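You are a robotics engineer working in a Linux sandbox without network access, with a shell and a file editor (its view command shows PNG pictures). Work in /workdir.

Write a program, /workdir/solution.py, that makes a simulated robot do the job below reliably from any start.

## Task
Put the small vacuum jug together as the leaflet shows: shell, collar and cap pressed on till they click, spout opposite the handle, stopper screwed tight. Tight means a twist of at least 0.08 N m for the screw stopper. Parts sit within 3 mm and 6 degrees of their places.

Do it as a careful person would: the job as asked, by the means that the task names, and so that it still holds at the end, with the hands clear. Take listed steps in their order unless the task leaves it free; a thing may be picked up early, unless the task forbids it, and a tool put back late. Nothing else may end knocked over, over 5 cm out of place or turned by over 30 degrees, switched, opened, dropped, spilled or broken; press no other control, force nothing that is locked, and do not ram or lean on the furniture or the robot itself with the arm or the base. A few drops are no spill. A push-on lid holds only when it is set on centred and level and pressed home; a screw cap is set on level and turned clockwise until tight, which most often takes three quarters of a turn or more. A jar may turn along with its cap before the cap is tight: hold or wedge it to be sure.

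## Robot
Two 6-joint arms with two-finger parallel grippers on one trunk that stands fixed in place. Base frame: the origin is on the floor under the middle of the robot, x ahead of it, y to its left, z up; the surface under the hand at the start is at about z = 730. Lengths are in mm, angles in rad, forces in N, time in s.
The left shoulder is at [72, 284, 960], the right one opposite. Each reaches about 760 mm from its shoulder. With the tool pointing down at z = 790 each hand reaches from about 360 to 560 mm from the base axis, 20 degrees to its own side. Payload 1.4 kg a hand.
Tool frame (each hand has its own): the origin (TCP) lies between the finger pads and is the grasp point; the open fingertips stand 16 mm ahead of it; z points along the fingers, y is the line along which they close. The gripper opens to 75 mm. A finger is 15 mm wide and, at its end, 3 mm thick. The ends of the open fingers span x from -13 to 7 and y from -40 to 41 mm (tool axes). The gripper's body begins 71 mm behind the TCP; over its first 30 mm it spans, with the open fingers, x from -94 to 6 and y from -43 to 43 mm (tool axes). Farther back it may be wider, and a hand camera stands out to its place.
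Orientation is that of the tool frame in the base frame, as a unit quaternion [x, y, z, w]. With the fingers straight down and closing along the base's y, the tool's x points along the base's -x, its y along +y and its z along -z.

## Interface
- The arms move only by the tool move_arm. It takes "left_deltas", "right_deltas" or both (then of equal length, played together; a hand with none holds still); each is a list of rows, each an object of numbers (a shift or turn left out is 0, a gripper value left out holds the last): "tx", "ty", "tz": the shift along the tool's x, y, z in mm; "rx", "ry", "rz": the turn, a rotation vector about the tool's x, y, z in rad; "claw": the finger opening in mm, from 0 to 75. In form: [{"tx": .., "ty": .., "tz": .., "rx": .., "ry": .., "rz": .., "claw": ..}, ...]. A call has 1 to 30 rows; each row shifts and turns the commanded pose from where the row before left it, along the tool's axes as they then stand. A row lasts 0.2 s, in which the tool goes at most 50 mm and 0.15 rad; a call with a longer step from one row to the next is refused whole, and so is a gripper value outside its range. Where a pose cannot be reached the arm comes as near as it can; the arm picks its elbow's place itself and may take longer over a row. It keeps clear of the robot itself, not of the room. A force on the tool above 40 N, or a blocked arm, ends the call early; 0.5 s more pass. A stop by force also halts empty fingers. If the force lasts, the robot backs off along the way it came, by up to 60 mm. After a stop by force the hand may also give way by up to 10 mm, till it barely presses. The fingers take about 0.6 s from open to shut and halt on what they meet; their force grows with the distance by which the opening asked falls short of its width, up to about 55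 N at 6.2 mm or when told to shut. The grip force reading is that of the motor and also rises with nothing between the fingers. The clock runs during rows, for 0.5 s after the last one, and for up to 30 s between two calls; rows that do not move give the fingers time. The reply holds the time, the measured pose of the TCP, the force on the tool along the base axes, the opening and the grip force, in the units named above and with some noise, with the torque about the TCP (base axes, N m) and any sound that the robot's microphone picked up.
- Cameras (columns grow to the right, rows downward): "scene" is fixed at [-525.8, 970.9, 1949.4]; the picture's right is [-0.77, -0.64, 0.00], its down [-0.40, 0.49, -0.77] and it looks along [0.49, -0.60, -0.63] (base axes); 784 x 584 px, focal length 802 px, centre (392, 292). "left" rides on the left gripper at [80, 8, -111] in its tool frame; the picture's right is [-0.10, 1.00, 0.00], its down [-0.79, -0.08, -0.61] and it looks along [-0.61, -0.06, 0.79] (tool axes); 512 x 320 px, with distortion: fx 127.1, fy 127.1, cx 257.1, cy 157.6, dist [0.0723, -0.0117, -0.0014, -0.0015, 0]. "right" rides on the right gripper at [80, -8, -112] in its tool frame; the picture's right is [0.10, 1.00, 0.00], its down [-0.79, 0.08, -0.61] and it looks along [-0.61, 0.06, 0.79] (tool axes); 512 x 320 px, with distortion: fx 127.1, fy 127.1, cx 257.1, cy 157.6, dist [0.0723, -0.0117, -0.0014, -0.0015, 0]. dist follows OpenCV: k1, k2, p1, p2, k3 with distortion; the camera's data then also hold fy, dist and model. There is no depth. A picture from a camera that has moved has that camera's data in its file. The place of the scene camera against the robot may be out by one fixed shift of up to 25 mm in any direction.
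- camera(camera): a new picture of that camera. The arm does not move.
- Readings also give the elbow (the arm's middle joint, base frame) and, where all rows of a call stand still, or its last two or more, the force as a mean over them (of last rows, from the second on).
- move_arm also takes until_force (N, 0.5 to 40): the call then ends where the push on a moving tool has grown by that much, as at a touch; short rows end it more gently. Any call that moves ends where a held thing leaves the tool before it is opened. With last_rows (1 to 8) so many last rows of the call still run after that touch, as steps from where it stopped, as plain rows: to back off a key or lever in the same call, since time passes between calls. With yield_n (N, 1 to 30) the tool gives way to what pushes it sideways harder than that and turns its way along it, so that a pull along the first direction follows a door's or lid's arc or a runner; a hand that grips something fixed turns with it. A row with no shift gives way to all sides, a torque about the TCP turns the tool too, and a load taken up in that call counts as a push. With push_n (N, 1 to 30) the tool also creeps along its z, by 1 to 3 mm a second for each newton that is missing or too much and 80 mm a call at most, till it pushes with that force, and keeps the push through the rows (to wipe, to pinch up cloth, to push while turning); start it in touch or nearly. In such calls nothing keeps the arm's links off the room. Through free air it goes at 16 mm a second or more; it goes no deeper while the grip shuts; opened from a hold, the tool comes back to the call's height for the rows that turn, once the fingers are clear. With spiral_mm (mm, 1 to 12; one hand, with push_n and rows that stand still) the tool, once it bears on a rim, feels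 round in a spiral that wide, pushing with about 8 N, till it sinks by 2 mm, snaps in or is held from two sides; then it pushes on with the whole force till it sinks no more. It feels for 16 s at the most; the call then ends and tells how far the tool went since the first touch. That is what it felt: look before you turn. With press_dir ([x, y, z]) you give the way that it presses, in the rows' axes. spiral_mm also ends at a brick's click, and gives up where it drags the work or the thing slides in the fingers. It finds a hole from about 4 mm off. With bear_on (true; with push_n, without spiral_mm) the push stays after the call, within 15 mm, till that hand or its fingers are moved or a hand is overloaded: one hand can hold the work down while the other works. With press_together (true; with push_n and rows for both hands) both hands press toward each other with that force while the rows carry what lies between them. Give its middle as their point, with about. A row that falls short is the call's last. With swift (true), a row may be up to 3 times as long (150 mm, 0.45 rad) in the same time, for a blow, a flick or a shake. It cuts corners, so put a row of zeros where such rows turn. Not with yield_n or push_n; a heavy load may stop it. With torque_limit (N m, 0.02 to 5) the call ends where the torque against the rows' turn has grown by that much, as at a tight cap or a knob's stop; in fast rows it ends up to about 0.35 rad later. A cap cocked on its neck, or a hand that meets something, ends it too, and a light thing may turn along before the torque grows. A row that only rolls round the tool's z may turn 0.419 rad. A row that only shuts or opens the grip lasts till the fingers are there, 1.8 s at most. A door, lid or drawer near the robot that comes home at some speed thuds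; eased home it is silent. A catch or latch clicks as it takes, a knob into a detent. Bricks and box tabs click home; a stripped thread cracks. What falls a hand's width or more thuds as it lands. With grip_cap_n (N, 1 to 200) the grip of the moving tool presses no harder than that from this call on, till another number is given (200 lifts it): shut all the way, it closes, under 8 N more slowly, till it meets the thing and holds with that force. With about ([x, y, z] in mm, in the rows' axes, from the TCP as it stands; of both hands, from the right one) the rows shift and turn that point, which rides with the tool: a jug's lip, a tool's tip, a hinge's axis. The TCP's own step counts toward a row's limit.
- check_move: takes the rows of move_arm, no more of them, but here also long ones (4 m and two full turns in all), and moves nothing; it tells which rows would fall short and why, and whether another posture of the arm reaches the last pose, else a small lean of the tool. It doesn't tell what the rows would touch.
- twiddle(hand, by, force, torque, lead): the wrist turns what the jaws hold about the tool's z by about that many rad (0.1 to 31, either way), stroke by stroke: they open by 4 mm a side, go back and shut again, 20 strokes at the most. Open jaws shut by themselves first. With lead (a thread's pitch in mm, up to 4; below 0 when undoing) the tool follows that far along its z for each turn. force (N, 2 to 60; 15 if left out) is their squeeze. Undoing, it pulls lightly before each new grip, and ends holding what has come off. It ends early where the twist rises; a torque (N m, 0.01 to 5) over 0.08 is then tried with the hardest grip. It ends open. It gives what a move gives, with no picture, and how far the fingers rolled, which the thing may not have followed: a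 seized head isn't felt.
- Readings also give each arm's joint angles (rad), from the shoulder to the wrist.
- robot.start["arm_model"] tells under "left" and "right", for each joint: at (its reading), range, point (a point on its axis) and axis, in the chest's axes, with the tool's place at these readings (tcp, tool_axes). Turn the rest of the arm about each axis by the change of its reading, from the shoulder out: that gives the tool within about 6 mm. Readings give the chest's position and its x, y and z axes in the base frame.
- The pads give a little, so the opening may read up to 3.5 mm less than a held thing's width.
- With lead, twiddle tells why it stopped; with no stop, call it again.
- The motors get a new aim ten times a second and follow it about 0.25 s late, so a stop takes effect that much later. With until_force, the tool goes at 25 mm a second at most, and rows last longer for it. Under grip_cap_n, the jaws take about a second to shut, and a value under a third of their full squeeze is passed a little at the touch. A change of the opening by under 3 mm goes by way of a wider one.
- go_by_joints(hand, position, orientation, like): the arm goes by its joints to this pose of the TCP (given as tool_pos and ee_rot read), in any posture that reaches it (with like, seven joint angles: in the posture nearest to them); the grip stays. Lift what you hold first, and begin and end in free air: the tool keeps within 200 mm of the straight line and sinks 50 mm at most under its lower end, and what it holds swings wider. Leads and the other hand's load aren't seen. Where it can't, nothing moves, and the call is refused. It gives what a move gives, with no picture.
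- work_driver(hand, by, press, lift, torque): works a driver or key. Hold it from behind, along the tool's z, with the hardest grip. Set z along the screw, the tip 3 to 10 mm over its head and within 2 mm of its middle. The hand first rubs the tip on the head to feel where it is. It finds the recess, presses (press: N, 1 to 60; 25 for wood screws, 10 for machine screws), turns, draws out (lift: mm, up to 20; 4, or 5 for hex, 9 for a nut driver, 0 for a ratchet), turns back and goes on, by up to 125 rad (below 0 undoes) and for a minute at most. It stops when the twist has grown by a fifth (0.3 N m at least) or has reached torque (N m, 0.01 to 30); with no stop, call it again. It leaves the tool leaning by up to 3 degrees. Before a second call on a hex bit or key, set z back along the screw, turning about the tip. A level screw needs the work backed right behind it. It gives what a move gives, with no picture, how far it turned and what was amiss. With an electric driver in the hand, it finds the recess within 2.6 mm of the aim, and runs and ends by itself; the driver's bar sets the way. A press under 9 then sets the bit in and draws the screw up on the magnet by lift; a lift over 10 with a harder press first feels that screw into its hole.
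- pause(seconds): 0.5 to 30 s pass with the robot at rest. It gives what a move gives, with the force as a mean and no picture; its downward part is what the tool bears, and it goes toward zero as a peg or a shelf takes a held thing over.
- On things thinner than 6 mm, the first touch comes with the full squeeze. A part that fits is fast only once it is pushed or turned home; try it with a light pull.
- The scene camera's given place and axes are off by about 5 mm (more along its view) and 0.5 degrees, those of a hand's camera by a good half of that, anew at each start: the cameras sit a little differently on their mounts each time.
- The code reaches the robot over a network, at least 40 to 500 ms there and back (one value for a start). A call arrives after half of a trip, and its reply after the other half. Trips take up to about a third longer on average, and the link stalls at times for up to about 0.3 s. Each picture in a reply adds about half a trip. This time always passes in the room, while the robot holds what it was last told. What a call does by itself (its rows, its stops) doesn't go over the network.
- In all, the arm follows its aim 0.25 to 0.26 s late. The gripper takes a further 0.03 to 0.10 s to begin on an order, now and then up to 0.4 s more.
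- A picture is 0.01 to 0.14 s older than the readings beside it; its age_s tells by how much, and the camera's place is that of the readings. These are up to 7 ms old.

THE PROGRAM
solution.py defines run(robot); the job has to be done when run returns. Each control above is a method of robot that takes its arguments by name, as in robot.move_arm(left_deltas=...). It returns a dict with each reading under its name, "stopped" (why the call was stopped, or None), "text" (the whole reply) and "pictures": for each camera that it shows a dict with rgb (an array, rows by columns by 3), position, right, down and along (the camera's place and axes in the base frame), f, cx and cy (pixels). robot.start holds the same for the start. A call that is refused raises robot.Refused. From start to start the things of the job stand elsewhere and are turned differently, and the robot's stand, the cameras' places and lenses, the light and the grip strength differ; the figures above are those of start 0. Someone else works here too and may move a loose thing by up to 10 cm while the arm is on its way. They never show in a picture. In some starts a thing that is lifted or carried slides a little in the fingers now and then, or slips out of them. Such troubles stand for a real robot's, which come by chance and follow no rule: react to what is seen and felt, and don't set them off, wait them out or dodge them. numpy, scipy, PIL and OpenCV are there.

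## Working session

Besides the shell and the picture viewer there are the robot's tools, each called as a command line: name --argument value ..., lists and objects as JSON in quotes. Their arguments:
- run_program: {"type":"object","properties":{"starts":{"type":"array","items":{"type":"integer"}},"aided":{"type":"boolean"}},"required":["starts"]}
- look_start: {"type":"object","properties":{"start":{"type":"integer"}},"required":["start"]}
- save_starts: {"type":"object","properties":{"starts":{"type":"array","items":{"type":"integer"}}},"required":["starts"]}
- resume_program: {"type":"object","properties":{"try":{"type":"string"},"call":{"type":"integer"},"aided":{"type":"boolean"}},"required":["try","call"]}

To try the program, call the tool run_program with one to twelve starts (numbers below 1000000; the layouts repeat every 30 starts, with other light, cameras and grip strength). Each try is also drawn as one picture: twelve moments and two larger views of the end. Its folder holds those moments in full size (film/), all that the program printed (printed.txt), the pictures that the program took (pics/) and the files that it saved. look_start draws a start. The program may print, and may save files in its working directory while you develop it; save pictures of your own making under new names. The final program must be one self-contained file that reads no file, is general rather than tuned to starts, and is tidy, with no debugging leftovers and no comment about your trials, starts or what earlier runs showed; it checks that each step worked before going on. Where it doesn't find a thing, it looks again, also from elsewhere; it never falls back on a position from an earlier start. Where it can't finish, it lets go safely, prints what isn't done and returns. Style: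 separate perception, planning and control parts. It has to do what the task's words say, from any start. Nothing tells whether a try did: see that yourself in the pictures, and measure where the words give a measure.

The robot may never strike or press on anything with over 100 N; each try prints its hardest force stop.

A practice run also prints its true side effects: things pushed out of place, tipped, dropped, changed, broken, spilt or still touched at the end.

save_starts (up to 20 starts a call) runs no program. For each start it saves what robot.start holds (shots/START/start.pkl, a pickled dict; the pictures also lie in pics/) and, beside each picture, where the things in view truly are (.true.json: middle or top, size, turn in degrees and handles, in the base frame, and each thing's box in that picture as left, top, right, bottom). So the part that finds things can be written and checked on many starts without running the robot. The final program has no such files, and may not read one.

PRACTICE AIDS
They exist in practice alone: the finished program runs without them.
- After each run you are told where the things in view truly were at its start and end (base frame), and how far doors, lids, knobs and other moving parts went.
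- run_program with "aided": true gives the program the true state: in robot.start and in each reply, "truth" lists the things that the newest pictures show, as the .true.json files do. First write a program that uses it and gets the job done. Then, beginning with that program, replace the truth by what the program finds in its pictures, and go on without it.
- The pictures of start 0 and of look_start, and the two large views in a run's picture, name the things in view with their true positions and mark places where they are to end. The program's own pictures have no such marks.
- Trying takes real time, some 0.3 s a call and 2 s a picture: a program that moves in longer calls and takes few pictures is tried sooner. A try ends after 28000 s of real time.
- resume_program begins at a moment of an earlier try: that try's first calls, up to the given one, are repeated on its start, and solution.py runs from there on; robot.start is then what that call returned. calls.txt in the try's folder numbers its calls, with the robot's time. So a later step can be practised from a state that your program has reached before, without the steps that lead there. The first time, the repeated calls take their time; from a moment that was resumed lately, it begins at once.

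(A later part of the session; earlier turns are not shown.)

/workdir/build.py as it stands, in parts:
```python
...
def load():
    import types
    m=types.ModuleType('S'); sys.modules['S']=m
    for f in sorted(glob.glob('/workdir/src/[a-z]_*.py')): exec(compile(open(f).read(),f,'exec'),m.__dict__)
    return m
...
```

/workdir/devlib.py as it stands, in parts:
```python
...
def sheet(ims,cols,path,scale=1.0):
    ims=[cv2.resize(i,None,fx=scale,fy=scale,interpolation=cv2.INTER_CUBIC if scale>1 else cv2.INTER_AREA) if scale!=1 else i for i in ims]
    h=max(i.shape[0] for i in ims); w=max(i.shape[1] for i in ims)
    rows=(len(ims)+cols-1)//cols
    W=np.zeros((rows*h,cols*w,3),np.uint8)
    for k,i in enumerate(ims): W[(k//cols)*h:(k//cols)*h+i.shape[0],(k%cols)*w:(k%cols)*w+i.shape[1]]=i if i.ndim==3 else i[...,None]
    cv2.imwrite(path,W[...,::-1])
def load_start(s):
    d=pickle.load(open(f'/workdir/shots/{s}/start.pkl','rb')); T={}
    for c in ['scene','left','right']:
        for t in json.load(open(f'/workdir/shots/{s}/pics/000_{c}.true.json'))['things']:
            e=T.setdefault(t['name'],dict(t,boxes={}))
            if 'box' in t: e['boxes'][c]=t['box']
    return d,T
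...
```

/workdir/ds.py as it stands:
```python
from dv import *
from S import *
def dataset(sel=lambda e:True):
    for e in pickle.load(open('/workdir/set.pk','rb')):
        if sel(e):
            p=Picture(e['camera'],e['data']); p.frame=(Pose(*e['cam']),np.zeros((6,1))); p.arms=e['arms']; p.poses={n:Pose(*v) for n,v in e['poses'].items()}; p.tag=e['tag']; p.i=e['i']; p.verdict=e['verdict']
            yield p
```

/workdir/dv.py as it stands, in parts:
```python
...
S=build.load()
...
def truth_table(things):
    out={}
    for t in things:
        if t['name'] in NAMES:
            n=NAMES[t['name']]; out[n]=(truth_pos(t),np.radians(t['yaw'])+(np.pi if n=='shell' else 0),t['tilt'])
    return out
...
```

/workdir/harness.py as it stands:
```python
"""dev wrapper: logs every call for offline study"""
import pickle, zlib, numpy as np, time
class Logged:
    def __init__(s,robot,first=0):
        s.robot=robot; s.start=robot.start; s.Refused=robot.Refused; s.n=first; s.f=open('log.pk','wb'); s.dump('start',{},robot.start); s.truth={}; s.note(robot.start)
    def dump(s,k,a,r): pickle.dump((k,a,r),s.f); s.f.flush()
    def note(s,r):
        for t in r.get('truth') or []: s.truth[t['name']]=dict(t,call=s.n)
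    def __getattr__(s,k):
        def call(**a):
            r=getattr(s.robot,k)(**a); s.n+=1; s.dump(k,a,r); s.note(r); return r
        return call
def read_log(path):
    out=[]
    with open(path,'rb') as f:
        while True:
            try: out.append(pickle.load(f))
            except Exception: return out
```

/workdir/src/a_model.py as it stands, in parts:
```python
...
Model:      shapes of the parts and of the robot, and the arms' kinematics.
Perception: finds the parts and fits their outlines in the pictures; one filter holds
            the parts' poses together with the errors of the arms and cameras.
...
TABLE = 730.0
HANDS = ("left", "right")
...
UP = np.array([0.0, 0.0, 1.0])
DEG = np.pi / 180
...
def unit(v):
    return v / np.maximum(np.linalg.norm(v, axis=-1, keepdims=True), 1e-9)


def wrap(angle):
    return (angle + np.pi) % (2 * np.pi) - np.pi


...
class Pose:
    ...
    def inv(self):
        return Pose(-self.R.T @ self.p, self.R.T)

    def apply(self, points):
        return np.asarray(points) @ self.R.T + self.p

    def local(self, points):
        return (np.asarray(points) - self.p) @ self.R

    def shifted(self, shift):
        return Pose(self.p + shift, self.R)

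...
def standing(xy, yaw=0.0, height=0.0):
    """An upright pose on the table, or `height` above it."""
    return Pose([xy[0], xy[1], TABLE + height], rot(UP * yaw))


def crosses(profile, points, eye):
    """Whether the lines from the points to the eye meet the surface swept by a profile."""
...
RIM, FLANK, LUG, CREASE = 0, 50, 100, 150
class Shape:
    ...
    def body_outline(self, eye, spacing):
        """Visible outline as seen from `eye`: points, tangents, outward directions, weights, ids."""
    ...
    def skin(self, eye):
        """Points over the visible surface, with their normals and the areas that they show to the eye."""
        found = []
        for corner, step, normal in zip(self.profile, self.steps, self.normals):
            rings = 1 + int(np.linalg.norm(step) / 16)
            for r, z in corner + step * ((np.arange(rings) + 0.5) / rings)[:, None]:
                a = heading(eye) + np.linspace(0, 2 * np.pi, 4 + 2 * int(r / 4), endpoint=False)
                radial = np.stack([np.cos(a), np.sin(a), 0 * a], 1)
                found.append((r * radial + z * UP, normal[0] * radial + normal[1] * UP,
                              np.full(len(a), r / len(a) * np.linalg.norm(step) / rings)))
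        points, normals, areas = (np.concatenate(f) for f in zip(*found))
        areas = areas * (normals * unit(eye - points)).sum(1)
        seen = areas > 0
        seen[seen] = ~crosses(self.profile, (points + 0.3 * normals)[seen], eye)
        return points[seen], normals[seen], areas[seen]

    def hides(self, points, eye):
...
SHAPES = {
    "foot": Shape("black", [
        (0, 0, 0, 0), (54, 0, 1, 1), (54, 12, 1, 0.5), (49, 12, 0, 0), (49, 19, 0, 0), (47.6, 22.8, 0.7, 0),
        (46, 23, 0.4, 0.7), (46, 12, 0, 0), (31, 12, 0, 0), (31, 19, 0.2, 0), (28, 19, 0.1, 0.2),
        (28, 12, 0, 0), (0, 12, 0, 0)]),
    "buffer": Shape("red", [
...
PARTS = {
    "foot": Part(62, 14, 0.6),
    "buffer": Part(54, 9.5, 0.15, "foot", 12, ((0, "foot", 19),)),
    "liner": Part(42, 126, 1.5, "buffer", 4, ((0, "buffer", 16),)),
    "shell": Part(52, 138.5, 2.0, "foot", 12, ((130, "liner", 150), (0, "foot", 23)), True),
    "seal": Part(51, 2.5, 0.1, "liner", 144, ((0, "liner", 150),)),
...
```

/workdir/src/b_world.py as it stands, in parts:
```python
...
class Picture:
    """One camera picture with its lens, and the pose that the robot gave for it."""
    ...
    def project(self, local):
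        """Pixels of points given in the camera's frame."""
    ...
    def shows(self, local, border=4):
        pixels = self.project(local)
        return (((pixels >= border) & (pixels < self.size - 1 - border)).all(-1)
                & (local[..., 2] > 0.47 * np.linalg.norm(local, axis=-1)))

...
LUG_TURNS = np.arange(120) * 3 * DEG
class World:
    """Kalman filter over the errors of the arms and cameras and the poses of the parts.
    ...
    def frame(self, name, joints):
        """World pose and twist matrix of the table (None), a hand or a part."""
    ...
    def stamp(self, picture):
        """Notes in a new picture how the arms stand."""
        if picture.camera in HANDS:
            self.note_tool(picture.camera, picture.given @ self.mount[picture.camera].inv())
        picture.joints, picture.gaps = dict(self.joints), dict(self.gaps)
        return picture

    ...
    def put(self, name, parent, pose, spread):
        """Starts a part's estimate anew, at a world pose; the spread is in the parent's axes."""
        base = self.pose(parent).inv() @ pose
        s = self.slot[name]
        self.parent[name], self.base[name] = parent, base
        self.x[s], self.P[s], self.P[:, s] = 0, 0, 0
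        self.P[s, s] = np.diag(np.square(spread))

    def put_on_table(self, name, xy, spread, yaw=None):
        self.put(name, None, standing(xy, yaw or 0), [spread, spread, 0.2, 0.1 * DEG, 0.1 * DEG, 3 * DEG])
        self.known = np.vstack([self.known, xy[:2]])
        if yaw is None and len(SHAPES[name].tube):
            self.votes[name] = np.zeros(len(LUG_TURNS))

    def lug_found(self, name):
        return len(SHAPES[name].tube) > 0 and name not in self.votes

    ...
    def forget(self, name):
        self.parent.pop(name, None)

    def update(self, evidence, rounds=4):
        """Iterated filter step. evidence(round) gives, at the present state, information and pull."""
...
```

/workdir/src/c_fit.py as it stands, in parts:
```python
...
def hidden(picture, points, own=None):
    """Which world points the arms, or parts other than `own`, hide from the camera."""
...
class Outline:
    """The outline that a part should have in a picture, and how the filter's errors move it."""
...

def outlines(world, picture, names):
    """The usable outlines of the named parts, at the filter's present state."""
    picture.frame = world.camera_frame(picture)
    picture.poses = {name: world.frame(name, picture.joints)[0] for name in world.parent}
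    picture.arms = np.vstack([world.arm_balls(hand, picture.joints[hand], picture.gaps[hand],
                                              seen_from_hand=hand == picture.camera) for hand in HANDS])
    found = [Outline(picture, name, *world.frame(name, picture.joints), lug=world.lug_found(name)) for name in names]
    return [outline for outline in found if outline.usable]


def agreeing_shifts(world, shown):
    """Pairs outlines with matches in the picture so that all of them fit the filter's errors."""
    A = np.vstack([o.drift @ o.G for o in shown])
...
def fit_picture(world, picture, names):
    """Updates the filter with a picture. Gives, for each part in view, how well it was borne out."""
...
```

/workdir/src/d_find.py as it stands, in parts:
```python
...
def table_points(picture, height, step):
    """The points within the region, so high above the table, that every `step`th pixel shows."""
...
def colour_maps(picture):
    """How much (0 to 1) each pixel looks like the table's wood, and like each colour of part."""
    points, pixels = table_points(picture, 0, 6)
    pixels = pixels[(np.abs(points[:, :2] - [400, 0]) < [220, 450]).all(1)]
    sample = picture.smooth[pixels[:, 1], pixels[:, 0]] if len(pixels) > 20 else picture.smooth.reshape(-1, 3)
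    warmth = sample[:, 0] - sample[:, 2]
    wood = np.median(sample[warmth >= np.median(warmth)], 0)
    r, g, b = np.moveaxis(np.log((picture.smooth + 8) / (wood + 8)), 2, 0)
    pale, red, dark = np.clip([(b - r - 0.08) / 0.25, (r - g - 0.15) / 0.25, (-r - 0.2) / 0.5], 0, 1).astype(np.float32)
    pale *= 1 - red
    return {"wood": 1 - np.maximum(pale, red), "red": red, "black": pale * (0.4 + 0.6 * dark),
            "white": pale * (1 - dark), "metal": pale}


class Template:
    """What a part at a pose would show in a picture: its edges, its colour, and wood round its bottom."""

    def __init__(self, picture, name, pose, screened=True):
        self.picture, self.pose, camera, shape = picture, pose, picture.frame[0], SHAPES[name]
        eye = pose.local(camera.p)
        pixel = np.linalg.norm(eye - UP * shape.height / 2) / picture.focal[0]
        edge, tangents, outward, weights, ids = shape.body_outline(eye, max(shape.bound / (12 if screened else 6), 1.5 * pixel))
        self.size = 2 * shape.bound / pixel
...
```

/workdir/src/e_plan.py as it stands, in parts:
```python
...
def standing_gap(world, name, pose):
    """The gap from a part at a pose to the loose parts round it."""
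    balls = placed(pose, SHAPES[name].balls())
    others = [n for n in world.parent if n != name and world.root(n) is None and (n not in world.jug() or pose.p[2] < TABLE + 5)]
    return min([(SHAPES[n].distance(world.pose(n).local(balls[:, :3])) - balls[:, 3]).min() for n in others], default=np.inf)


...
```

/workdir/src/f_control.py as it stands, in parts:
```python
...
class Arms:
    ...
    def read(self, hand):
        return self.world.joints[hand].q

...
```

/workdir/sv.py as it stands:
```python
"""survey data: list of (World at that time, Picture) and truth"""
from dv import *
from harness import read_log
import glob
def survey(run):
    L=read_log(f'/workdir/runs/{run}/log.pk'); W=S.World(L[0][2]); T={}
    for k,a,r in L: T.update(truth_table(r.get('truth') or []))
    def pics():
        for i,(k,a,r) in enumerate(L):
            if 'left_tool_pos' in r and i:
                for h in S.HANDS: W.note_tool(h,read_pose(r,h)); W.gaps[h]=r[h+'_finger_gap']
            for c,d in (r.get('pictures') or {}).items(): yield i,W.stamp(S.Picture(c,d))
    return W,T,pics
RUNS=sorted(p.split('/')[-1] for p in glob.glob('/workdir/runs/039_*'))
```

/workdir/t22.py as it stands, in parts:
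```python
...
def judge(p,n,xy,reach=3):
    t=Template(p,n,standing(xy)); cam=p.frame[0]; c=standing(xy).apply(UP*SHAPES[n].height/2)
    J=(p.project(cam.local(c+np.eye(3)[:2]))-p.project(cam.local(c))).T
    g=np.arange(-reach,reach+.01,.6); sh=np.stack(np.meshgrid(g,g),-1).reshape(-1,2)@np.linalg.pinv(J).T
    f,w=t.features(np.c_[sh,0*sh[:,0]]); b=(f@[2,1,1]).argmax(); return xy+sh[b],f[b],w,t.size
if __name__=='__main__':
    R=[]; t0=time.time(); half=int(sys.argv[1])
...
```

```bash
cd /workdir; cat > t23.py <<'E'
import pickle, numpy as np, collections
np.set_printoptions(suppress=True,linewidth=200,precision=2)
R=sum((pickle.load(open(f'feats{h}.pk','rb')) for h in(0,1)),[])
names=list(dict.fromkeys(r['name'] for r in R))
for n in names:
    A=[r for r in R if r['name']==n]
    pos=[r for r in A if r['near']==n and r['d']<12]; 
    vis={(r['tag'],r['i'],r['cam']) for r in A if r['share']>.7}; got={(r['tag'],r['i'],r['cam']) for r in pos}
    neg=[r for r in A if not(r['near']==n and r['d']<60)]
    good=[r for r in pos if r['share']>.7]
    F=np.array([r['f']/np.maximum(r['w'],.01) for r in good])
    print(n,'visible',len(vis),'proposed',len(vis&got),'rank0',sum(r['rank']==0 for r in good),'pos f 3/20/50%',*np.percentile(F,[3,20,50],axis=0))
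    sc=lambda r:(r['f']-r['w']*[.35,.5,.6])@[2,1,1]
    print('    pos score',np.percentile([sc(r) for r in good],[3,10,30,50]),'neg top:',' '.join('%.2f(%s%d|%s)'%(sc(r),r['near'][:3] if r['d']<60 else '-',r['size'],' '.join('%d'%(10*x) for x in r['f'])) for r in sorted(neg,key=sc)[::-1][[0,2,5,10,20][0]:30:5]))
E
python t23.py
```

```text
foot visible 162 proposed 162 rank0 162 pos f 3/20/50% [0.54 0.63 0.77] [0.69 0.75 0.96] [0.75 0.82 1.  ]
    pos score [0.86 1.06 1.37 1.5 ] neg top: 0.59(lin38|3 6 9) 0.48(lin40|5 5 7) 0.43(-22|3 9 4) 0.40(col30|2 1 5) 0.39(-21|2 7 4) 0.37(-22|2 8 4)
buffer visible 148 proposed 139 rank0 133 pos f 3/20/50% [0.51 0.73 0.72] [0.67 0.9  0.91] [0.73 0.97 0.98]
    pos score [0.88 1.25 1.43 1.56] neg top: 0.79(sea17|8 0 9) 0.63(sea20|7 0 9) 0.59(sea19|7 0 9) 0.58(sea20|7 0 9) 0.56(sea17|6 0 9) 0.54(sto10|6 0 9)
liner visible 139 proposed 129 rank0 116 pos f 3/20/50% [0.37 0.52 0.52] [0.49 0.74 0.98] [0.57 0.86 1.  ]
    pos score [0.6  0.8  0.97 1.11] neg top: 1.03(foo80|4 9 10) 0.94(foo82|3 9 10) 0.92(foo106|3 9 9) 0.90(foo82|3 9 10) 0.88(-57|3 9 9) 0.86(-42|3 9 9)
shell visible 114 proposed 109 rank0 90 pos f 3/20/50% [0.37 0.44 0.73] [0.51 0.59 0.92] [0.59 0.68 0.98]
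    pos score [0.52 0.63 0.82 0.93] neg top: 1.01(foo153|4 9 10) 0.89(-52|3 9 8) 0.78(-65|3 9 8) 0.75(-43|3 9 7) 0.73(-50|3 9 7) 0.71(foo58|3 7 10)
seal visible 163 proposed 132 rank0 130 pos f 3/20/50% [0.65 0.55 0.69] [0.83 0.87 0.92] [0.91 0.97 0.99]
    pos score [1.05 1.4  1.75 1.92] neg top: 1.43(inf20|8 9 6) 0.99(cap19|6 9 5) 0.88(cap15|5 9 5) 0.83(cap16|5 9 5) 0.77(cap29|5 9 4) 0.69(cap15|5 8 5)
collar visible 152 proposed 152 rank0 146 pos f 3/20/50% [0.54 0.34 0.68] [0.65 0.47 0.87] [0.71 0.58 0.97]
    pos score [0.7  0.81 0.98 1.12] neg top: 0.82(lin35|6 7 5) 0.77(foo18|4 8 7) 0.74(foo18|4 9 5) 0.72(foo27|4 9 7) 0.70(foo23|3 9 8) 0.68(foo24|3 9 8)
infuser visible 153 proposed 144 rank0 105 pos f 3/20/50% [0.44 0.39 0.76] [0.51 0.59 1.  ] [0.6  0.76 1.  ]
    pos score [0.63 0.73 0.96 1.09] neg top: 1.44(sea39|7 6 10) 1.28(sea30|6 7 10) 1.24(sea36|5 8 10) 1.20(sea35|6 7 10) 1.14(cap36|4 9 10) 1.08(sea37|4 8 10)
stopper visible 165 proposed 145 rank0 133 pos f 3/20/50% [0.65 0.44 0.86] [0.75 0.69 0.99] [0.83 0.77 1.  ]
    pos score [1.01 1.15 1.5  1.61] neg top: 1.60(lin18|7 8 9) 1.26(col18|6 8 9) 1.21(col16|6 8 8) 1.15(col15|6 6 8) 1.13(col18|6 6 8) 1.12(col26|5 8 9)
cap visible 161 proposed 144 rank0 71 pos f 3/20/50% [0.49 0.77 0.84] [0.55 0.87 0.99] [0.62 0.93 1.  ]
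    pos score [0.92 1.05 1.23 1.36] neg top: 1.59(sea15|7 9 9) 1.52(sto22|6 9 9) 1.47(sto18|6 9 10) 1.46(sto19|6 8 9) 1.42(sto17|6 9 9) 1.39(sto19|6 9 9)
```

```bash
cd /workdir; cat > t24.py <<'E'
from ds import *
D={}
def add(k,p,loc):
    u,v=np.round(p.project(loc)).astype(int).T; D.setdefault(k,[]).append(p.rel[v,u])
for k,p in enumerate(dataset()):
    points, pixels = table_points(p, 0, 6); pixels = pixels[(np.abs(points[:, :2] - [400, 0]) < [220, 450]).all(1)]
    sample = p.smooth[pixels[:, 1], pixels[:, 0]]; w=sample[:,0]-sample[:,2]; wood=np.median(sample[w>=np.median(w)],0)
    p.rel=np.log((p.smooth+8)/(wood+8))
    for n in p.poses:
        if p.verdict.get(n,(0,0))[1]>.7:
            t=Template(p,n,p.poses[n])
            if t.size>13: add(n,p,t.cues[1][0]); add('wood',p,t.cues[2][0])
D={k:np.vstack(v) for k,v in D.items()}; pickle.dump(D,open('cols.pk','wb'))
ims=[]
for k,v in D.items():
    H=np.histogram2d(-v[:,0],v[:,2]-v[:,0],bins=(60,50),range=((-.9,2.1),(-.4,1.1)))[0]; im=cv2.resize((255*(H/np.percentile(H,99.5)).clip(0,1)**.5).astype('u1'),None,fx=5,fy=5,interpolation=0); im=np.dstack([im]*3)
    for y in(0,.5,1,1.5): im[int((y+.9)*100),::3]=(255,0,0)
    for x in(0,.25,.5,.75): im[::3,int((x+.4)/1.5*250)]=(255,0,0)
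    cv2.putText(im,k,(5,15),0,.5,(0,255,0)); ims.append(im); print(k,'r-g',np.percentile(v[:,0]-v[:,1],[2,10,50,90,98]))
sheet(ims,5,'v/a.png')
E
rm v/a.png; OMP_NUM_THREADS=1 python t24.py
```

```text
buffer r-g [0.23 0.36 0.6  0.97 1.14]
wood r-g [-0.06 -0.02  0.    0.04  0.11]
liner r-g [-0.22 -0.16 -0.08  0.03  0.1 ]
seal r-g [-0.2  -0.19 -0.17 -0.09 -0.04]
infuser r-g [-0.2  -0.17 -0.1  -0.04 -0.02]
shell r-g [-0.26 -0.21 -0.12  0.01  0.03]
collar r-g [-0.25 -0.2  -0.07  0.06  0.12]
stopper r-g [-0.24 -0.2  -0.15  0.02  0.09]
cap r-g [-0.22 -0.18 -0.15 -0.1  -0.06]
foot r-g [-0.27 -0.23 -0.17 -0.    0.07]
```

View /workdir/v/a.png

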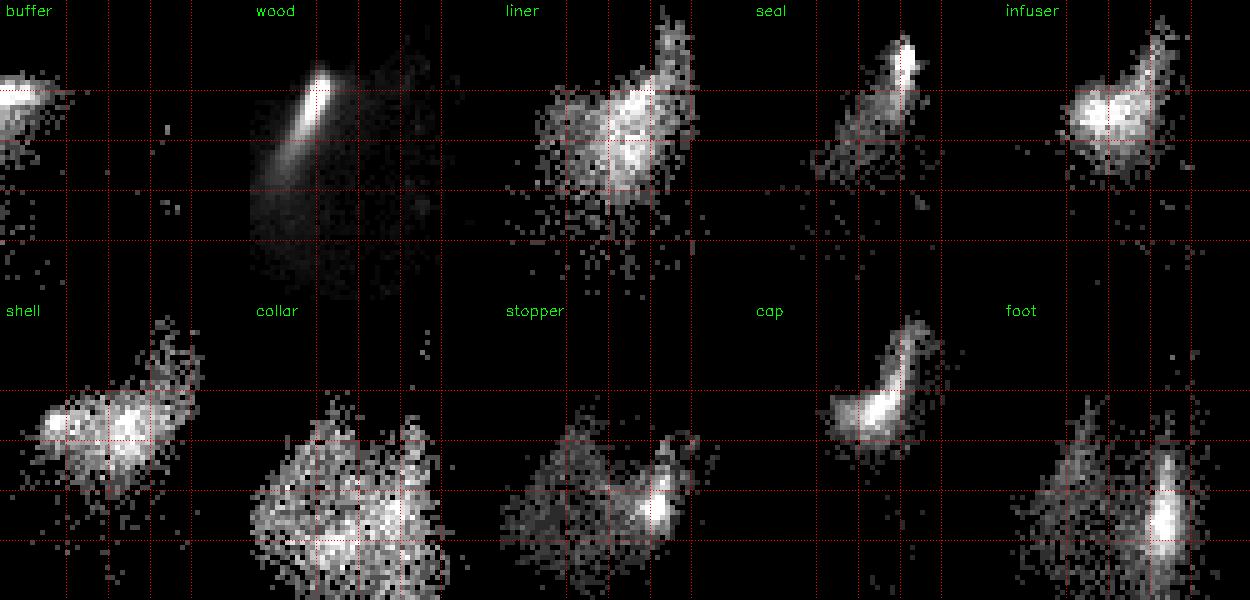

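```bash
cd /workdir; python - <<'E'
p='src/d_find.py'; s=open(p).read()
a=s.index("    pale, red, dark = np.clip"); b=s.index("class Template")
s=s[:a]+'''    pale, red, dark, dim = np.clip([(b - r - 0.25 * np.minimum(r, 0) - 0.1) / 0.25, (r - g - 0.15) / 0.25,
                                    (-r - 0.45) / 0.4, -r / 0.5], 0, 1).astype(np.float32)
    pale *= 1 - red
    return {"wood": (1 - np.maximum(pale, red)) * (1 - 0.4 * dark), "red": red,
            "black": np.maximum(dark * (0.6 + 0.4 * pale) * (1 - red), 0.5 * pale * dim),
            "white": pale * (1 - dim), "metal": pale * (1 - dark)}


'''+s[b:]
open(p,'w').write(s)
E
cat > t25.py <<'E'
"""features of every label at every true spot"""
from ds import *
import t22,sys
R=[]; half=int(sys.argv[1])
for k,p in enumerate(dataset()):
    if k%2!=half: continue
    p.colours=colour_maps(p); poses=p.poses
    for m in poses:
        if m not in p.verdict: continue
        p.poses={k:v for k,v in poses.items() if k!=m}
        for n in PARTS:
            if n in p.poses: p.poses['_'+n]=p.poses.pop(n); SHAPES['_'+n]=SHAPES[n]
            xy,f,w,size=t22.judge(p,n,poses[m].p[:2]); R.append(dict(tag=p.tag,i=p.i,cam=p.camera,name=n,near=m,f=f,w=w,size=size,d=np.linalg.norm(xy-poses[m].p[:2])))
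pickle.dump(R,open(f'rival{half}.pk','wb'))
E
export OMP_NUM_THREADS=1; time (python t25.py 0 & python t25.py 1; wait)
cat > t26.py <<'E'
import pickle, numpy as np, collections
np.set_printoptions(suppress=True,linewidth=200,precision=2)
R=sum((pickle.load(open(f'rival{h}.pk','rb')) for h in(0,1)),[])
names='foot buffer liner shell seal collar infuser stopper cap'.split()
for n in names:
    good=[r for r in R if r['name']==n==r['near'] and r['w'].min()>.7 and r['size']>13]
    F=np.array([r['f']/r['w'] for r in good]); print(n,len(F),*np.percentile(F,[3,20,50],axis=0))
def sc(r):
    f=r['f']/np.maximum(r['w'],1e-3); ref=[.45,.5,.6] 
    return (r['w']*np.log((np.minimum(f,[1,.85,.95])+.1)/(np.array(ref)+.1)))@[3,1,1.5]*np.clip((r['size']-8)/20,0,1.5)
tot=collections.defaultdict(float)
for r in R: tot[r['tag'],r['name'],r['near']]+=sc(r)
for kind,tags in (('survey',{r['tag'] for r in R if int(r['tag'])>30}),('start',{r['tag'] for r in R if int(r['tag'])<30})):
    print(kind)
    for m in names:
        d=np.array([[tot[t,n,m] for n in names] for t in tags if tot[t,m,m]]); k=names.index(m); o=np.delete(d,k,1); 
        print('  %8s true min/med %.1f %.1f  margin min/10%%/med %.1f %.1f %.1f  rival %s'%(m,d[:,k].min(),np.median(d[:,k]),*np.percentile(d[:,k]-o.max(1),[0,10,50]),collections.Counter(np.delete(names,k)[o.argmax(1)].tolist()).most_common(2)))
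E
python t26.py
```

```text
foot 160 [0.64 0.77 0.79] [0.72 0.9  0.94] [0.76 0.94 1.  ]
buffer 123 [0.56 0.82 0.64] [0.68 0.92 0.82] [0.75 0.98 0.96]
liner 125 [0.41 0.21 0.32] [0.48 0.54 0.76] [0.56 0.7  0.88]
shell 96 [0.39 0.29 0.7 ] [0.5  0.49 0.81] [0.57 0.63 0.92]
seal 123 [0.71 0.37 0.61] [0.86 0.75 0.81] [0.92 0.91 0.93]
collar 146 [0.57 0.7  0.64] [0.66 0.84 0.8 ] [0.72 0.9  0.89]
infuser 143 [0.4  0.44 0.7 ] [0.51 0.6  0.93] [0.6  0.79 1.  ]
stopper 138 [0.64 0.66 0.74] [0.75 0.89 0.95] [0.84 0.93 1.  ]
cap 135 [0.48 0.81 0.8 ] [0.56 0.91 0.98] [0.62 0.95 1.  ]
survey
      foot true min/med 18.0 22.4  margin min/10%/med 22.9 24.3 31.1  rival [('collar', 6), ('stopper', 5)]
    buffer true min/med 5.4 8.7  margin min/10%/med 5.9 6.6 8.3  rival [('stopper', 11), ('seal', 1)]
     liner true min/med 6.3 12.4  margin min/10%/med 11.3 14.8 20.1  rival [('shell', 7), ('stopper', 3)]
     shell true min/med 6.1 9.5  margin min/10%/med 6.6 8.4 11.8  rival [('liner', 12)]
      seal true min/med 5.3 10.4  margin min/10%/med -1.0 0.5 2.8  rival [('cap', 12)]
    collar true min/med 11.3 17.3  margin min/10%/med 7.7 8.7 11.6  rival [('stopper', 12)]
   infuser true min/med 6.2 11.5  margin min/10%/med 9.5 14.8 18.7  rival [('stopper', 7), ('seal', 3)]
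   stopper true min/med 5.3 12.3  margin min/10%/med 4.5 5.0 10.7  rival [('collar', 12)]
       cap true min/med 6.7 8.2  margin min/10%/med 5.8 6.1 8.0  rival [('seal', 6), ('stopper', 6)]
start
      foot true min/med 4.2 7.9  margin min/10%/med 5.6 7.7 10.8  rival [('stopper', 14), ('collar', 9)]
    buffer true min/med 0.2 3.5  margin min/10%/med -0.1 1.5 3.7  rival [('stopper', 20), ('cap', 7)]
     liner true min/med -0.7 3.0  margin min/10%/med 0.3 1.9 5.9  rival [('shell', 14), ('stopper', 11)]
     shell true min/med -0.4 4.0  margin min/10%/med 1.7 2.5 4.7  rival [('liner', 29), ('stopper', 1)]
      seal true min/med -1.2 3.8  margin min/10%/med -0.3 0.5 1.4  rival [('cap', 30)]
    collar true min/med 3.2 5.7  margin min/10%/med 2.0 2.7 3.7  rival [('stopper', 30)]
   infuser true min/med 0.8 4.3  margin min/10%/med 2.9 4.4 6.9  rival [('seal', 14), ('stopper', 12)]
   stopper true min/med 1.2 4.7  margin min/10%/med 0.9 2.3 4.0  rival [('collar', 26), ('cap', 4)]
       cap true min/med 0.8 3.4  margin min/10%/med 1.2 1.6 3.4  rival [('seal', 18), ('stopper', 12)]
real	1m8.224s
user	2m2.224s
sys	0m5.702s
```

```bash
cd /workdir; python - <<'E'
p='src/a_model.py'; s=open(p).read()
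s=s.replace('''        """Points over the visible surface, with their normals and the areas that they show to the eye."""''','''        """Points over the visible surface, with their normals and weights by how well the eye sees them."""''')
s=s.replace('''                              np.full(len(a), r / len(a) * np.linalg.norm(step) / rings)))
        points, normals, areas = (np.concatenate(f) for f in zip(*found))
        areas = areas * (normals * unit(eye - points)).sum(1)
        seen = areas > 0
        seen[seen] = ~crosses(self.profile, (points + 0.3 * normals)[seen], eye)
        return points[seen], normals[seen], areas[seen]
''','''                              np.full(len(a), np.linalg.norm(step) / rings / len(a))))
        points, normals, weights = (np.concatenate(f) for f in zip(*found))
        weights = weights * (normals * unit(eye - points)).sum(1)
        seen = weights > 0
        seen[seen] = ~crosses(self.profile, (points + 0.3 * normals)[seen], eye)
        return points[seen], normals[seen], weights[seen]
''').replace("rings = 1 + int(np.linalg.norm(step) / 16)","rings = 1 + int(np.linalg.norm(step) / (0.25 * self.bound))")
open(p,'w').write(s)
p='src/c_fit.py'; s=open(p).read()
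s=s.replace('''def outlines(world, picture, names):
    """The usable outlines of the named parts, at the filter's present state."""
    picture.frame''','''def stage(world, picture):
    """Notes in the picture where the filter now has its camera, the parts and the arms."""
    picture.frame''').replace('''for hand in HANDS])
    found = [Outline''','''for hand in HANDS])


def outlines(world, picture, names):
    """The usable outlines of the named parts, at the filter's present state."""
    stage(world, picture)
    found = [Outline''')
open(p,'w').write(s)
p='src/b_world.py'; s=open(p).read()
a=s.index("    def put_on_table"); b=s.index("    def lug_found")
s=s[:a]+'''    def put_on_table(self, name, pose, spread, lug_known=True):
        self.put(name, None, pose, [spread, spread, 0.2, 0.1 * DEG, 0.1 * DEG, 3 * DEG])
        if not lug_known and len(SHAPES[name].tube):
            self.votes[name] = np.zeros(len(LUG_TURNS))

    def loose(self):
        """The parts that rest on the table and bear nothing."""
        return [name for name, parent in self.parent.items() if parent is None and name not in self.parent.values()]

    def missing(self):
        return [name for name in PARTS if name not in self.parent]

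'''+s[b:]
s=s.replace('''        self.parent.pop(name, None)
''','''        self.parent.pop(name, None)
        self.votes.pop(name, None)
''')
open(p,'w').write(s)
E
cat > src/d_find.py <<'E'


REGION = np.array([[130, -680], [830, 680]])


def table_points(picture, height, step):
    """The points within the region, so high above the table, that every `step`th pixel shows; and those pixels."""
    pixels = np.mgrid[4:picture.size[0] - 4:step, 4:picture.size[1] - 4:step].reshape(2, -1).T
    lens = np.column_stack([np.diag(picture.focal), picture.centre])
    rays = cv2.undistortPoints(pixels[:, None].astype(float), np.vstack([lens, UP]), picture.dist)[:, 0]
    camera = picture.frame[0]
    rays = np.column_stack([rays, np.ones(len(rays))]) @ camera.R.T
    points = camera.p + rays * (TABLE + height - camera.p[2]) / np.minimum(rays[:, 2:], -1e-6)
    inside = ((points[:, :2] > REGION[0]) & (points[:, :2] < REGION[1])).all(1)
    return points[inside], pixels[inside]


def colour_maps(picture):
    """How much (0 to 1) each pixel looks like the table's wood, and like each colour of part."""
    points, pixels = table_points(picture, 0, 6)
    pixels = pixels[(np.abs(points[:, :2] - [400, 0]) < [220, 450]).all(1)]
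    sample = picture.smooth[pixels[:, 1], pixels[:, 0]] if len(pixels) > 20 else picture.smooth.reshape(-1, 3)
    warmth = sample[:, 0] - sample[:, 2]
    wood = np.median(sample[warmth >= np.median(warmth)], 0)
    r, g, b = np.moveaxis(np.log((picture.smooth + 8) / (wood + 8)), 2, 0)
    pale, red, dark, dim = np.clip([(b - r - 0.25 * np.minimum(r, 0) - 0.1) / 0.25, (r - g - 0.15) / 0.25,
                                    (-r - 0.45) / 0.4, -r / 0.5], 0, 1).astype(np.float32)
    pale *= 1 - red
    return {"wood": (1 - np.maximum(pale, red)) * (1 - 0.4 * dark), "red": red,
            "black": np.maximum(dark * (0.6 + 0.4 * pale) * (1 - red), 0.5 * pale * dim),
            "white": pale * (1 - dim), "metal": pale * (1 - dark)}


class Template:
    """What a part at a pose would show in a picture: its edges, its colour, and wood round its bottom.

    A rough template takes no heed of what hides the part, and puts up with a pixel's error.
    """

    CUES = ((3.0, 0.45, 1.0), (1.0, 0.5, 0.85), (1.5, 0.6, 0.95))  # worth, level that tells nothing, best level

    def __init__(self, picture, name, pose, rough=False):
        camera, shape = picture.frame[0], SHAPES[name]
        self.picture, self.rough, eye = picture, rough, pose.local(camera.p)
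        self.pixel = np.linalg.norm(eye - UP * shape.height / 2) / picture.focal[0]
        self.worth = np.clip((2 * shape.bound / self.pixel - 8) / 20, 0, 1.5)
        edge, tangents, outward, weights, ids = shape.body_outline(eye, max(shape.bound / (6 if rough else 12), 1.5 * self.pixel))
        along = np.subtract(*(picture.project(camera.local(pose.apply(points))) for points in (edge + tangents, edge)))
        bins = np.round(np.arctan2(along[:, 0], -along[:, 1]) / np.pi * len(picture.edges)).astype(int) % len(picture.edges)

        skin, normals, shown = shape.skin(eye)
        if shape.colour == "metal":
            shown = shown * np.clip(3 * normals @ pose.R[2], 1e-3, 1)
        skin = skin[np.searchsorted(np.cumsum(shown), (np.arange(24) + 0.5) / 24 * shown.sum())]

        sight = unit(edge - eye)
        ground = edge + max(4, 2.5 * self.pixel) * unit(outward - sight * (outward * sight).sum(1)[:, None])
        low = (ids < CREASE) & (pose.apply(edge)[:, 2] < TABLE + 45) & ~crosses(shape.profile, ground + 200 * sight, eye)

        self.cues = []
        for points, w, layers in (edge, weights, bins), (skin, np.ones(len(skin)), shape.colour), (ground[low], np.ones(low.sum()), "wood"):
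            points = pose.apply(points)
            seen = np.ones(len(points), bool) if rough else picture.shows(camera.local(points)) & ~hidden(picture, points, name)
            self.cues.append((camera.local(points[seen]).astype(np.float32), w[seen] / max(w.sum(), 1e-6),
                              layers if isinstance(layers, str) else layers[seen]))

    def scores(self, shifts):
        """How much the picture speaks for the part (above 0) or against it, at each shift from the pose."""
        picture, total = self.picture, np.zeros(len(shifts))
        moved = (shifts @ picture.frame[0].R)[:, None].astype(np.float32)
        edges = picture.wide_edges if self.rough else picture.edges
        for (points, w, layers), (worth, neutral, best) in zip(self.cues, self.CUES):
            if len(points):
                u, v = np.clip(np.round(picture.project(points + moved)).astype(int), 0, picture.size - 1).T
                level = w @ (picture.colours[layers][v, u] if isinstance(layers, str) else edges[layers[:, None], v, u]) / w.sum()
                total += worth * w.sum() * np.log((np.minimum(level, best) + 0.1) / (neutral + 0.1))
        return total * self.worth

    def best(self, reach):
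        """The highest score within so many mm of the pose, and the shift that has it."""
        steps = np.linspace(-reach, reach, 3 + 2 * min(int(reach / (0.7 * self.pixel)), 10))
        shifts = np.stack(np.meshgrid(steps, steps, [0]), -1).reshape(-1, 3)
        scores = self.scores(shifts)
        return scores.max(), shifts[scores.argmax()]


def likely_poses(picture, name, rest, count=4):
    """The places on the table where the picture may show a part that rests in this attitude, with their scores."""
    middle = rest.apply(UP * SHAPES[name].height / 2)
    points, _ = table_points(picture, middle[2] - TABLE, 2)
    cells = np.round(unit(points - picture.frame[0].p)[:, :2] / 0.25).astype(int) @ [1, 100]
    scores = np.zeros(len(points))
    for cell in np.unique(cells):
        here = points[cells == cell]
        template = Template(picture, name, rest.shifted(here.mean(0) - middle), rough=True)
        if template.worth > 0.15:
            scores[cells == cell] = template.scores(here - here.mean(0)) / template.worth
    found = []
    while len(found) < count and scores.max(initial=0) > 0:
        point = points[scores.argmax()]
        score, shift = Template(picture, name, rest.shifted(point - middle)).best(8)
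        found.append((score, rest.shifted(point + shift - middle)))
        scores[np.linalg.norm(points - point, axis=1) < 35] = 0
    return [(score, pose) for score, pose in found if score > 0.2]


class Lead(NamedTuple):
    """A place where one picture may show a part. The pose is kept in the camera's frame."""

    name: str
    picture: Picture
    seen: Pose
    rest: Pose

    @property
    def pose(self):
        """The pose on the table, by what is now known of the camera."""
        camera, middle = self.picture.frame[0], UP * SHAPES[self.name].height / 2
        ray = (camera @ self.seen).apply(middle) - camera.p
        return self.rest.shifted(camera.p + ray * (self.rest.apply(middle)[2] - camera.p[2]) / ray[2] - self.rest.apply(middle))


class Search:
    """Finds the missing parts in a growing album of pictures, and drops parts that the album speaks against."""

    SURE = 2.0

    def __init__(self, world):
        self.world, self.album, self.leads = world, [], []

    def add(self, picture):
        world = self.world
        fit_picture(world, picture, list(world.parent))
        self.album.append(picture)
        self.restage()
        picture.colours = colour_maps(picture)
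        picture.wide_edges = np.array([cv2.blur(cv2.dilate(layer, np.ones((3, 3))), (3, 3)) for layer in picture.edges])
        for name in world.loose():
            if self.score(name, world.pose(name), 3) < -self.SURE / 2:
                world.forget(name)
        self.restage()
        for name in world.missing():
            rest = standing([0, 0])
            self.leads += [Lead(name, picture, picture.frame[0].inv() @ pose, rest) for _, pose in likely_poses(picture, name, rest)]
        while self.accept():
            self.restage()

    def restage(self):
        for picture in self.album:
            stage(self.world, picture)

    def score(self, name, pose, reach=8):
        return sum(Template(picture, name, pose).best(reach)[0] for picture in self.album)

    def accept(self):
        """Takes in the parts whose leads are clearly better than any other part at that place."""
        world, missing = self.world, self.world.missing()
        self.leads = [lead for lead in self.leads if lead.name in missing and standing_gap(world, lead.name, lead.pose) > -8]
        rated = sorted(((self.score(lead.name, lead.pose), lead) for lead in self.leads), key=lambda r: -r[0])
        self.leads = [lead for score, lead in rated if score > -self.SURE]
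        for score, lead in rated:
            if score > self.SURE and all(score > self.score(other, standing(lead.pose.p)) + self.SURE / 2
                                         for other in missing if other != lead.name):
                self.take_in(lead)
                return True
        return False

    def take_in(self, lead):
        """Ties the part's place to the camera that saw it, and then fits it in all pictures."""
        world, name = self.world, lead.name
        world.put_on_table(name, lead.pose, 60, lug_known=False)
        outline = Outline(lead.picture, name, *world.frame(name, lead.picture.joints))
        tie = outline.drift @ outline.G
        world.update(lambda _: (tie.T @ tie, np.zeros(len(world.x))), 1)
        for picture in sorted(self.album, key=lambda p: p is not lead.picture):
            fit_picture(world, picture, [name])
E
cat > t27.py <<'E'
"""detector on survey runs / start shots"""
from sv import *
import time,sys
def report(tag,W,T,when,t):
    both=[n for n in T if n in W.parent]; E=np.array([W.pose(n).p[:2]-T[n][0][:2] for n in both]); m=np.median(E,0)
    print(tag,'%.0fs'%t,'shift',m.round(),'when',''.join(str(when.get(n,'-')) for n in S.PARTS),'err',' '.join('%d'%e for e in np.linalg.norm(E-m,axis=1)),'yaw',' '.join('?' if n in W.votes else '%d'%np.degrees(S.wrap(W.pose(n).yaw-T[n][1])) for n in('shell','collar') if n in both),flush=True)
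def go(tag,W,T,pics):
    s=S.Search(W); when={}; t0=time.time()
    for k,p in enumerate(pics):
        before=set(W.parent); s.add(p)
        for n in W.parent: when.setdefault(n,k)
        if before-set(W.parent): print('  dropped',before-set(W.parent))
    report(tag,W,T,when,time.time()-t0)
if __name__=='__main__':
  for a in sys.argv[1:]:
    if int(a)>=30: W,T,pics=survey('039_start'+a); go(a,W,T,(p for i,p in pics() if i))
    else: d,T=load_start(a); W=S.World(d); go(a,W,truth_table(T.values()),(W.stamp(S.Picture(c,d['pictures'][c])) for c in('scene','left','right')))
E
export OMP_NUM_THREADS=1; time (python t27.py 66 73 74 76 77 78 & python t27.py 79 80 81 82 83 84; wait)
```

```text
79 13s shift [-9. -1.] when 002100000 err 0 0 0 0 0 1 0 0 0 yaw -2 -2
66 13s shift [ 1. -6.] when 000000000 err 0 0 0 0 2 1 0 1 1 yaw 0 1
73 14s shift [-4. -0.] when 000043144 err 0 0 1 1 0 0 0 0 0 yaw 0 1
  dropped {'liner'}
80 15s shift [2. 9.] when 220232233 err 1 0 1 0 0 2 0 0 1 yaw 1 1
74 16s shift [5. 4.] when 001100000 err 0 0 0 0 0 1 0 0 0 yaw 1 0
81 18s shift [ 3. -3.] when 002002330 err 0 0 0 0 1 1 0 0 0 yaw -1 0
82 12s shift [  1. -11.] when 030100003 err 1 0 0 1 1 2 0 1 296 yaw 0 0
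76 20s shift [-10.   7.] when 200043204 err 0 0 1 1 0 1 2 0 2 yaw 0 -1
83 14s shift [4. 1.] when 310100000 err 1 1 0 0 0 1 1 0 0 yaw 0 ?
77 14s shift [ 9. -2.] when 001100000 err 0 0 0 0 0 1 0 0 1 yaw 0 0
84 11s shift [-2. -5.] when 001032133 err 0 0 1 0 0 2 1 1 225 yaw 0 0
78 17s shift [8. 5.] when 031050555 err 1 1 0 0 1 3 0 1 0 yaw 0 0
real	1m35.497s
user	2m55.400s
sys	0m1.554s
```

```bash
cd /workdir; cat > t28.py <<'E'
from sv import *
import sys
ims=[]
for a,n in (x.split(':') for x in sys.argv[1:]):
    W,T,pics=survey('039_start'+a); s=S.Search(W); ti=s.take_in; got=[]
    def take(lead):
        if lead.name==n:
            print(a,n,lead.pose.p,'true',T[n][0],[round(S.Template(p,n,lead.pose).best(8)[0],1) for p in s.album]); got.append(lead)
            for p in [lead.picture]+s.album[-2:]:
                c=p.project(p.frame[0].local(lead.pose.p)); ims.append(cv2.resize(cv2.getRectSubPix(p.rgb,(100,100),tuple(map(float,c))),None,fx=2.4,fy=2.4))
        ti(lead)
    s.take_in=take
    for i,p in pics():
        if i: s.add(p)
    print('  end',[round(S.Template(p,n,W.pose(n)).best(3)[0],1) for p in s.album],'true',[round(S.Template(p,n,S.standing(T[n][0])).best(15)[0],1) for p in s.album])
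sheet(ims,6,'v/a.png')
E
rm v/a.png; OMP_NUM_THREADS=1 python t28.py 82:cap 84:cap 80:liner
```

```text
82 cap [422.37 -18.99 730.  ] true [ 422. -301.  730.] [np.float64(1.4), np.float64(0.0), np.float64(0.6), np.float64(0.8)]
  end [np.float64(0.8), np.float64(0.0), np.float64(0.5), np.float64(0.6), np.float64(0.1), np.float64(0.7), np.float64(0.9)] true [np.float64(1.9), np.float64(0.0), np.float64(-0.1), np.float64(0.6), np.float64(1.1), np.float64(1.1), np.float64(0.8)]
84 cap [292.29  22.4  730.  ] true [ 303. -197.  730.] [np.float64(1.6), np.float64(0.0), np.float64(0.9), np.float64(0.9)]
  end [np.float64(1.2), np.float64(0.0), np.float64(0.7), np.float64(0.7), np.float64(0.0), np.float64(0.5), np.float64(0.5)] true [np.float64(0.6), np.float64(0.0), np.float64(0.4), np.float64(0.6), np.float64(0.0), np.float64(1.6), np.float64(0.8)]
80 liner [353.29 286.29 730.  ] true [339. 269. 730.] [np.float64(2.3)]
80 liner [337.65 276.77 730.  ] true [339. 269. 730.] [np.float64(2.2), np.float64(1.1), np.float64(0.7)]
  end [np.float64(2.3), np.float64(1.2), np.float64(0.7), np.float64(1.6), np.float64(0.0), np.float64(0.9), np.float64(2.0)] true [np.float64(2.3), np.float64(1.3), np.float64(1.0), np.float64(1.6), np.float64(0.0), np.float64(0.9), np.float64(2.0)]
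```

View /workdir/v/a.png

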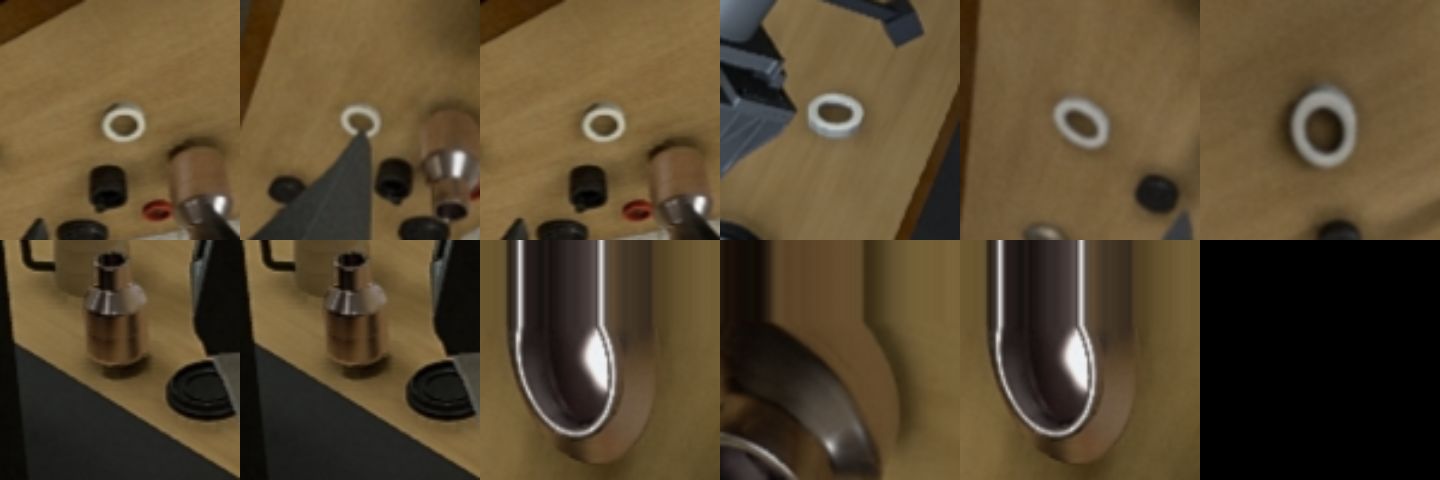

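```bash
cd /workdir; python - <<'E'
p='src/d_find.py'; s=open(p).read()
s=s.replace("if lead.name in missing and standing_gap(world, lead.name, lead.pose) > -8]","if lead.name in missing and self.vacant(lead)]")
s=s.replace('''    def accept(self):''','''    def vacant(self, lead):
        middles = {name: self.world.pose(name).apply(UP * SHAPES[name].height / 2) for name in self.world.parent}
        middle, radius = lead.pose.apply(UP * SHAPES[lead.name].height / 2), SHAPES[lead.name].radius
        return all(np.linalg.norm((other - middle)[:2]) > 0.7 * (radius + SHAPES[name].radius) for name, other in middles.items())

    def accept(self):''')
open(p,'w').write(s)
E
export OMP_NUM_THREADS=1; (python t27.py 82 84 0 1 2 3 4 5 6 7 8 9 10 11 12 13 > v/o1.txt & python t27.py $(seq 14 29) > v/o2.txt; wait); cat v/o1.txt v/o2.txt | cut -c1-100
grep -B7 -A1 "left the tool" runs/033_start2/out.txt | cut -c1-200;  grep -B9 -A1 "left the tool" runs/035_start5/out.txt | cut -c1-200
```

```text
82 12s shift [  1. -12.] when 030100003 err 1 0 1 1 1 3 0 0 0 yaw 0 0
84 13s shift [-1. -4.] when 001032135 err 1 0 0 0 0 2 1 1 1 yaw 0 0
0 11s shift [ 7. -8.] when 122122-01 err 0 0 0 0 1 0 0 1 yaw 0 ?
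1 11s shift [-2. 12.] when 1--120001 err 0 0 0 0 1 1 0 yaw ? 0
2 13s shift [1. 6.] when 00---01-- err 0 0 0 0 yaw ?
3 9s shift [-5. -5.] when 0--00000- err 0 0 0 3 0 0 yaw 0 ?
4 10s shift [20.  3.] when 000-00000 err 0 0 0 0 0 0 1 0 yaw ?
5 12s shift [-13.  -1.] when 101100000 err 0 0 0 1 0 1 0 0 1 yaw ? -2
6 11s shift [ 3. -6.] when 0-2200000 err 1 2 1 2 3 2 3 0 yaw -1 0
7 12s shift [12.  0.] when 0201-0220 err 0 1 2 1 5 1 1 4 yaw 1 ?
8 12s shift [-1. -3.] when 0120-000- err 0 0 2 0 2 0 1 yaw 1 0
9 10s shift [1. 6.] when 1-2100000 err 1 2 1 0 3 0 0 1 yaw 0 -1
10 11s shift [3. 6.] when 001101000 err 0 2 2 0 1 2 0 0 1 yaw 0 ?
11 14s shift [ 5. -2.] when 000100100 err 0 0 0 0 1 0 0 1 0 yaw -1 ?
12 11s shift [-6.  5.] when 012002020 err 0 0 0 0 1 0 0 0 0 yaw -1 ?
13 9s shift [5. 7.] when 0000100-1 err 0 1 0 2 0 1 0 2 yaw 0 ?
14 10s shift [12.  5.] when 020220000 err 0 1 0 0 2 0 0 1 1 yaw 0 -1
15 14s shift [-10.  -3.] when 102100000 err 1 2 0 1 0 3 0 0 0 yaw 2 0
16 9s shift [-11.  10.] when 000000002 err 0 1 1 1 0 1 2 1 1 yaw 0 0
17 13s shift [ 4. -6.] when 00-200210 err 0 0 0 0 3 0 1 1 yaw 0 0
18 13s shift [-8. -1.] when 01-001210 err 0 1 1 2 1 1 2 0 yaw -1 ?
19 11s shift [ -7. -11.] when 002200000 err 1 0 0 1 0 3 0 0 0 yaw 2 0
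20 13s shift [2. 6.] when 00-10000- err 0 1 1 2 3 1 0 yaw 0 0
21 10s shift [1. 9.] when 0--2-0000 err 0 1 3 0 0 2 yaw ? 1
22 8s shift [1. 5.] when 000100000 err 0 0 0 1 1 2 0 1 1 yaw 2 0
23 9s shift [-3.  6.] when 0010-010- err 1 1 1 1 1 1 0 yaw 1 ?
24 13s shift [-3.  6.] when 000101000 err 2 1 0 1 0 2 1 0 3 yaw 0 ?
25 15s shift [-2.  2.] when 00211120- err 0 2 1 0 1 3 2 1 yaw 0 ?
26 10s shift [-1. -1.] when 202100000 err 1 1 0 0 1 1 0 1 0 yaw -1 0
27 11s shift [  7. -10.] when 00120000- err 0 1 1 1 1 3 0 0 yaw 0 1
28 11s shift [ 5. -6.] when 022220002 err 1 1 1 1 1 2 0 0 3 yaw ? 0
29 12s shift [ 3. -5.] when 0-0200000 err 1 0 0 0 1 0 0 1 yaw 0 ?
[50] take/settle/sway l [405.8 164.2 870.9] F [1.5 0.5 0.3] gap 67.6  
[51]   look left foot 0.90/0.9 buff 0.97/0.6 line 0.65/1.0  | true [405.0 164.0] z730-880 t0 err [-0.4 0.4 -0.1]
[52] take/settle/sway l [403.9 164.8 860.2] F [1.9 -0.5 -0.2] gap 67.6  
[53] take/settle/sway l [404.9 164.6 862.3] F [4.8 -2.0 0.1] gap 67.6  
[54] take/fingers l [404.6 165.1 861.7] F [3.4 -0.5 0.1] gap 42.6  
[55] take l [404.9 165.1 890.6] F [0.3 0.0 -3.9] gap 42.6  
[56]   look left foot 0.89/0.9 buff 0.99/0.6 line 0.74/1.0  pinch[0.1 0.4 132.0] | true [406.0 164.0] z758-908 t0 err [-0.3 0.4 0.4]
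[57] bring/go/travel l [389.6 121.9 934.3] F [4.3 -1.8 1.3] gap 13.0 STOP stopped in row 8 (left hand): the held thing left the tool; the commanded pose is now the measured one 
[58] go/travel/take_over l [389.2 121.4 934.5] F [2.7 -1.2 0.5] gap 0.0  
[118] take/go/travel l [533.4 397.8 919.4] F [-7.5 -1.3 -3.2] gap 75.0  
[119]   look left shel 0.59/1.0  | true [542.0 374.0] z730-878 t0 err [-0.6 1.3 0.2] yaw 113 err -0.9
[120] take/line l [532.0 395.7 887.9] F [0.2 0.1 2.5] gap 75.0  
[121] take/settle/sway l [532.6 394.8 883.1] F [2.8 -0.5 0.6] gap 75.0  
[122]   look left shel 0.65/1.0  | true [542.0 374.0] z730-878 t0 err [-0.6 1.3 0.2] yaw 113 err -0.9
[123] take/settle/sway l [534.1 395.0 877.6] F [0.4 0.7 -0.2] gap 75.0  
[124] take/fingers l [534.0 395.4 877.6] F [-3.9 -0.5 -0.7] gap 50.3  
[125] take l [533.5 395.3 902.0] F [0.0 -0.6 -5.3] gap 50.3  
[126]   look left shel 0.69/1.0  pinch[0.3 0.3 148.1] | true [540.0 373.0] z752-902 t1 err [0.2 2.1 0.3] yaw 113 err 0.4
[127] bring/go/travel l [529.8 394.4 1033.7] F [1.8 0.6 2.6] gap 21.8 STOP stopped in row 8 (left hand): the held thing left the tool; the commanded pose is now the measured one 
[128] go/travel/take_over l [531.9 395.1 1034.9] F [-0.9 0.3 -2.4] gap 0.0  
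```

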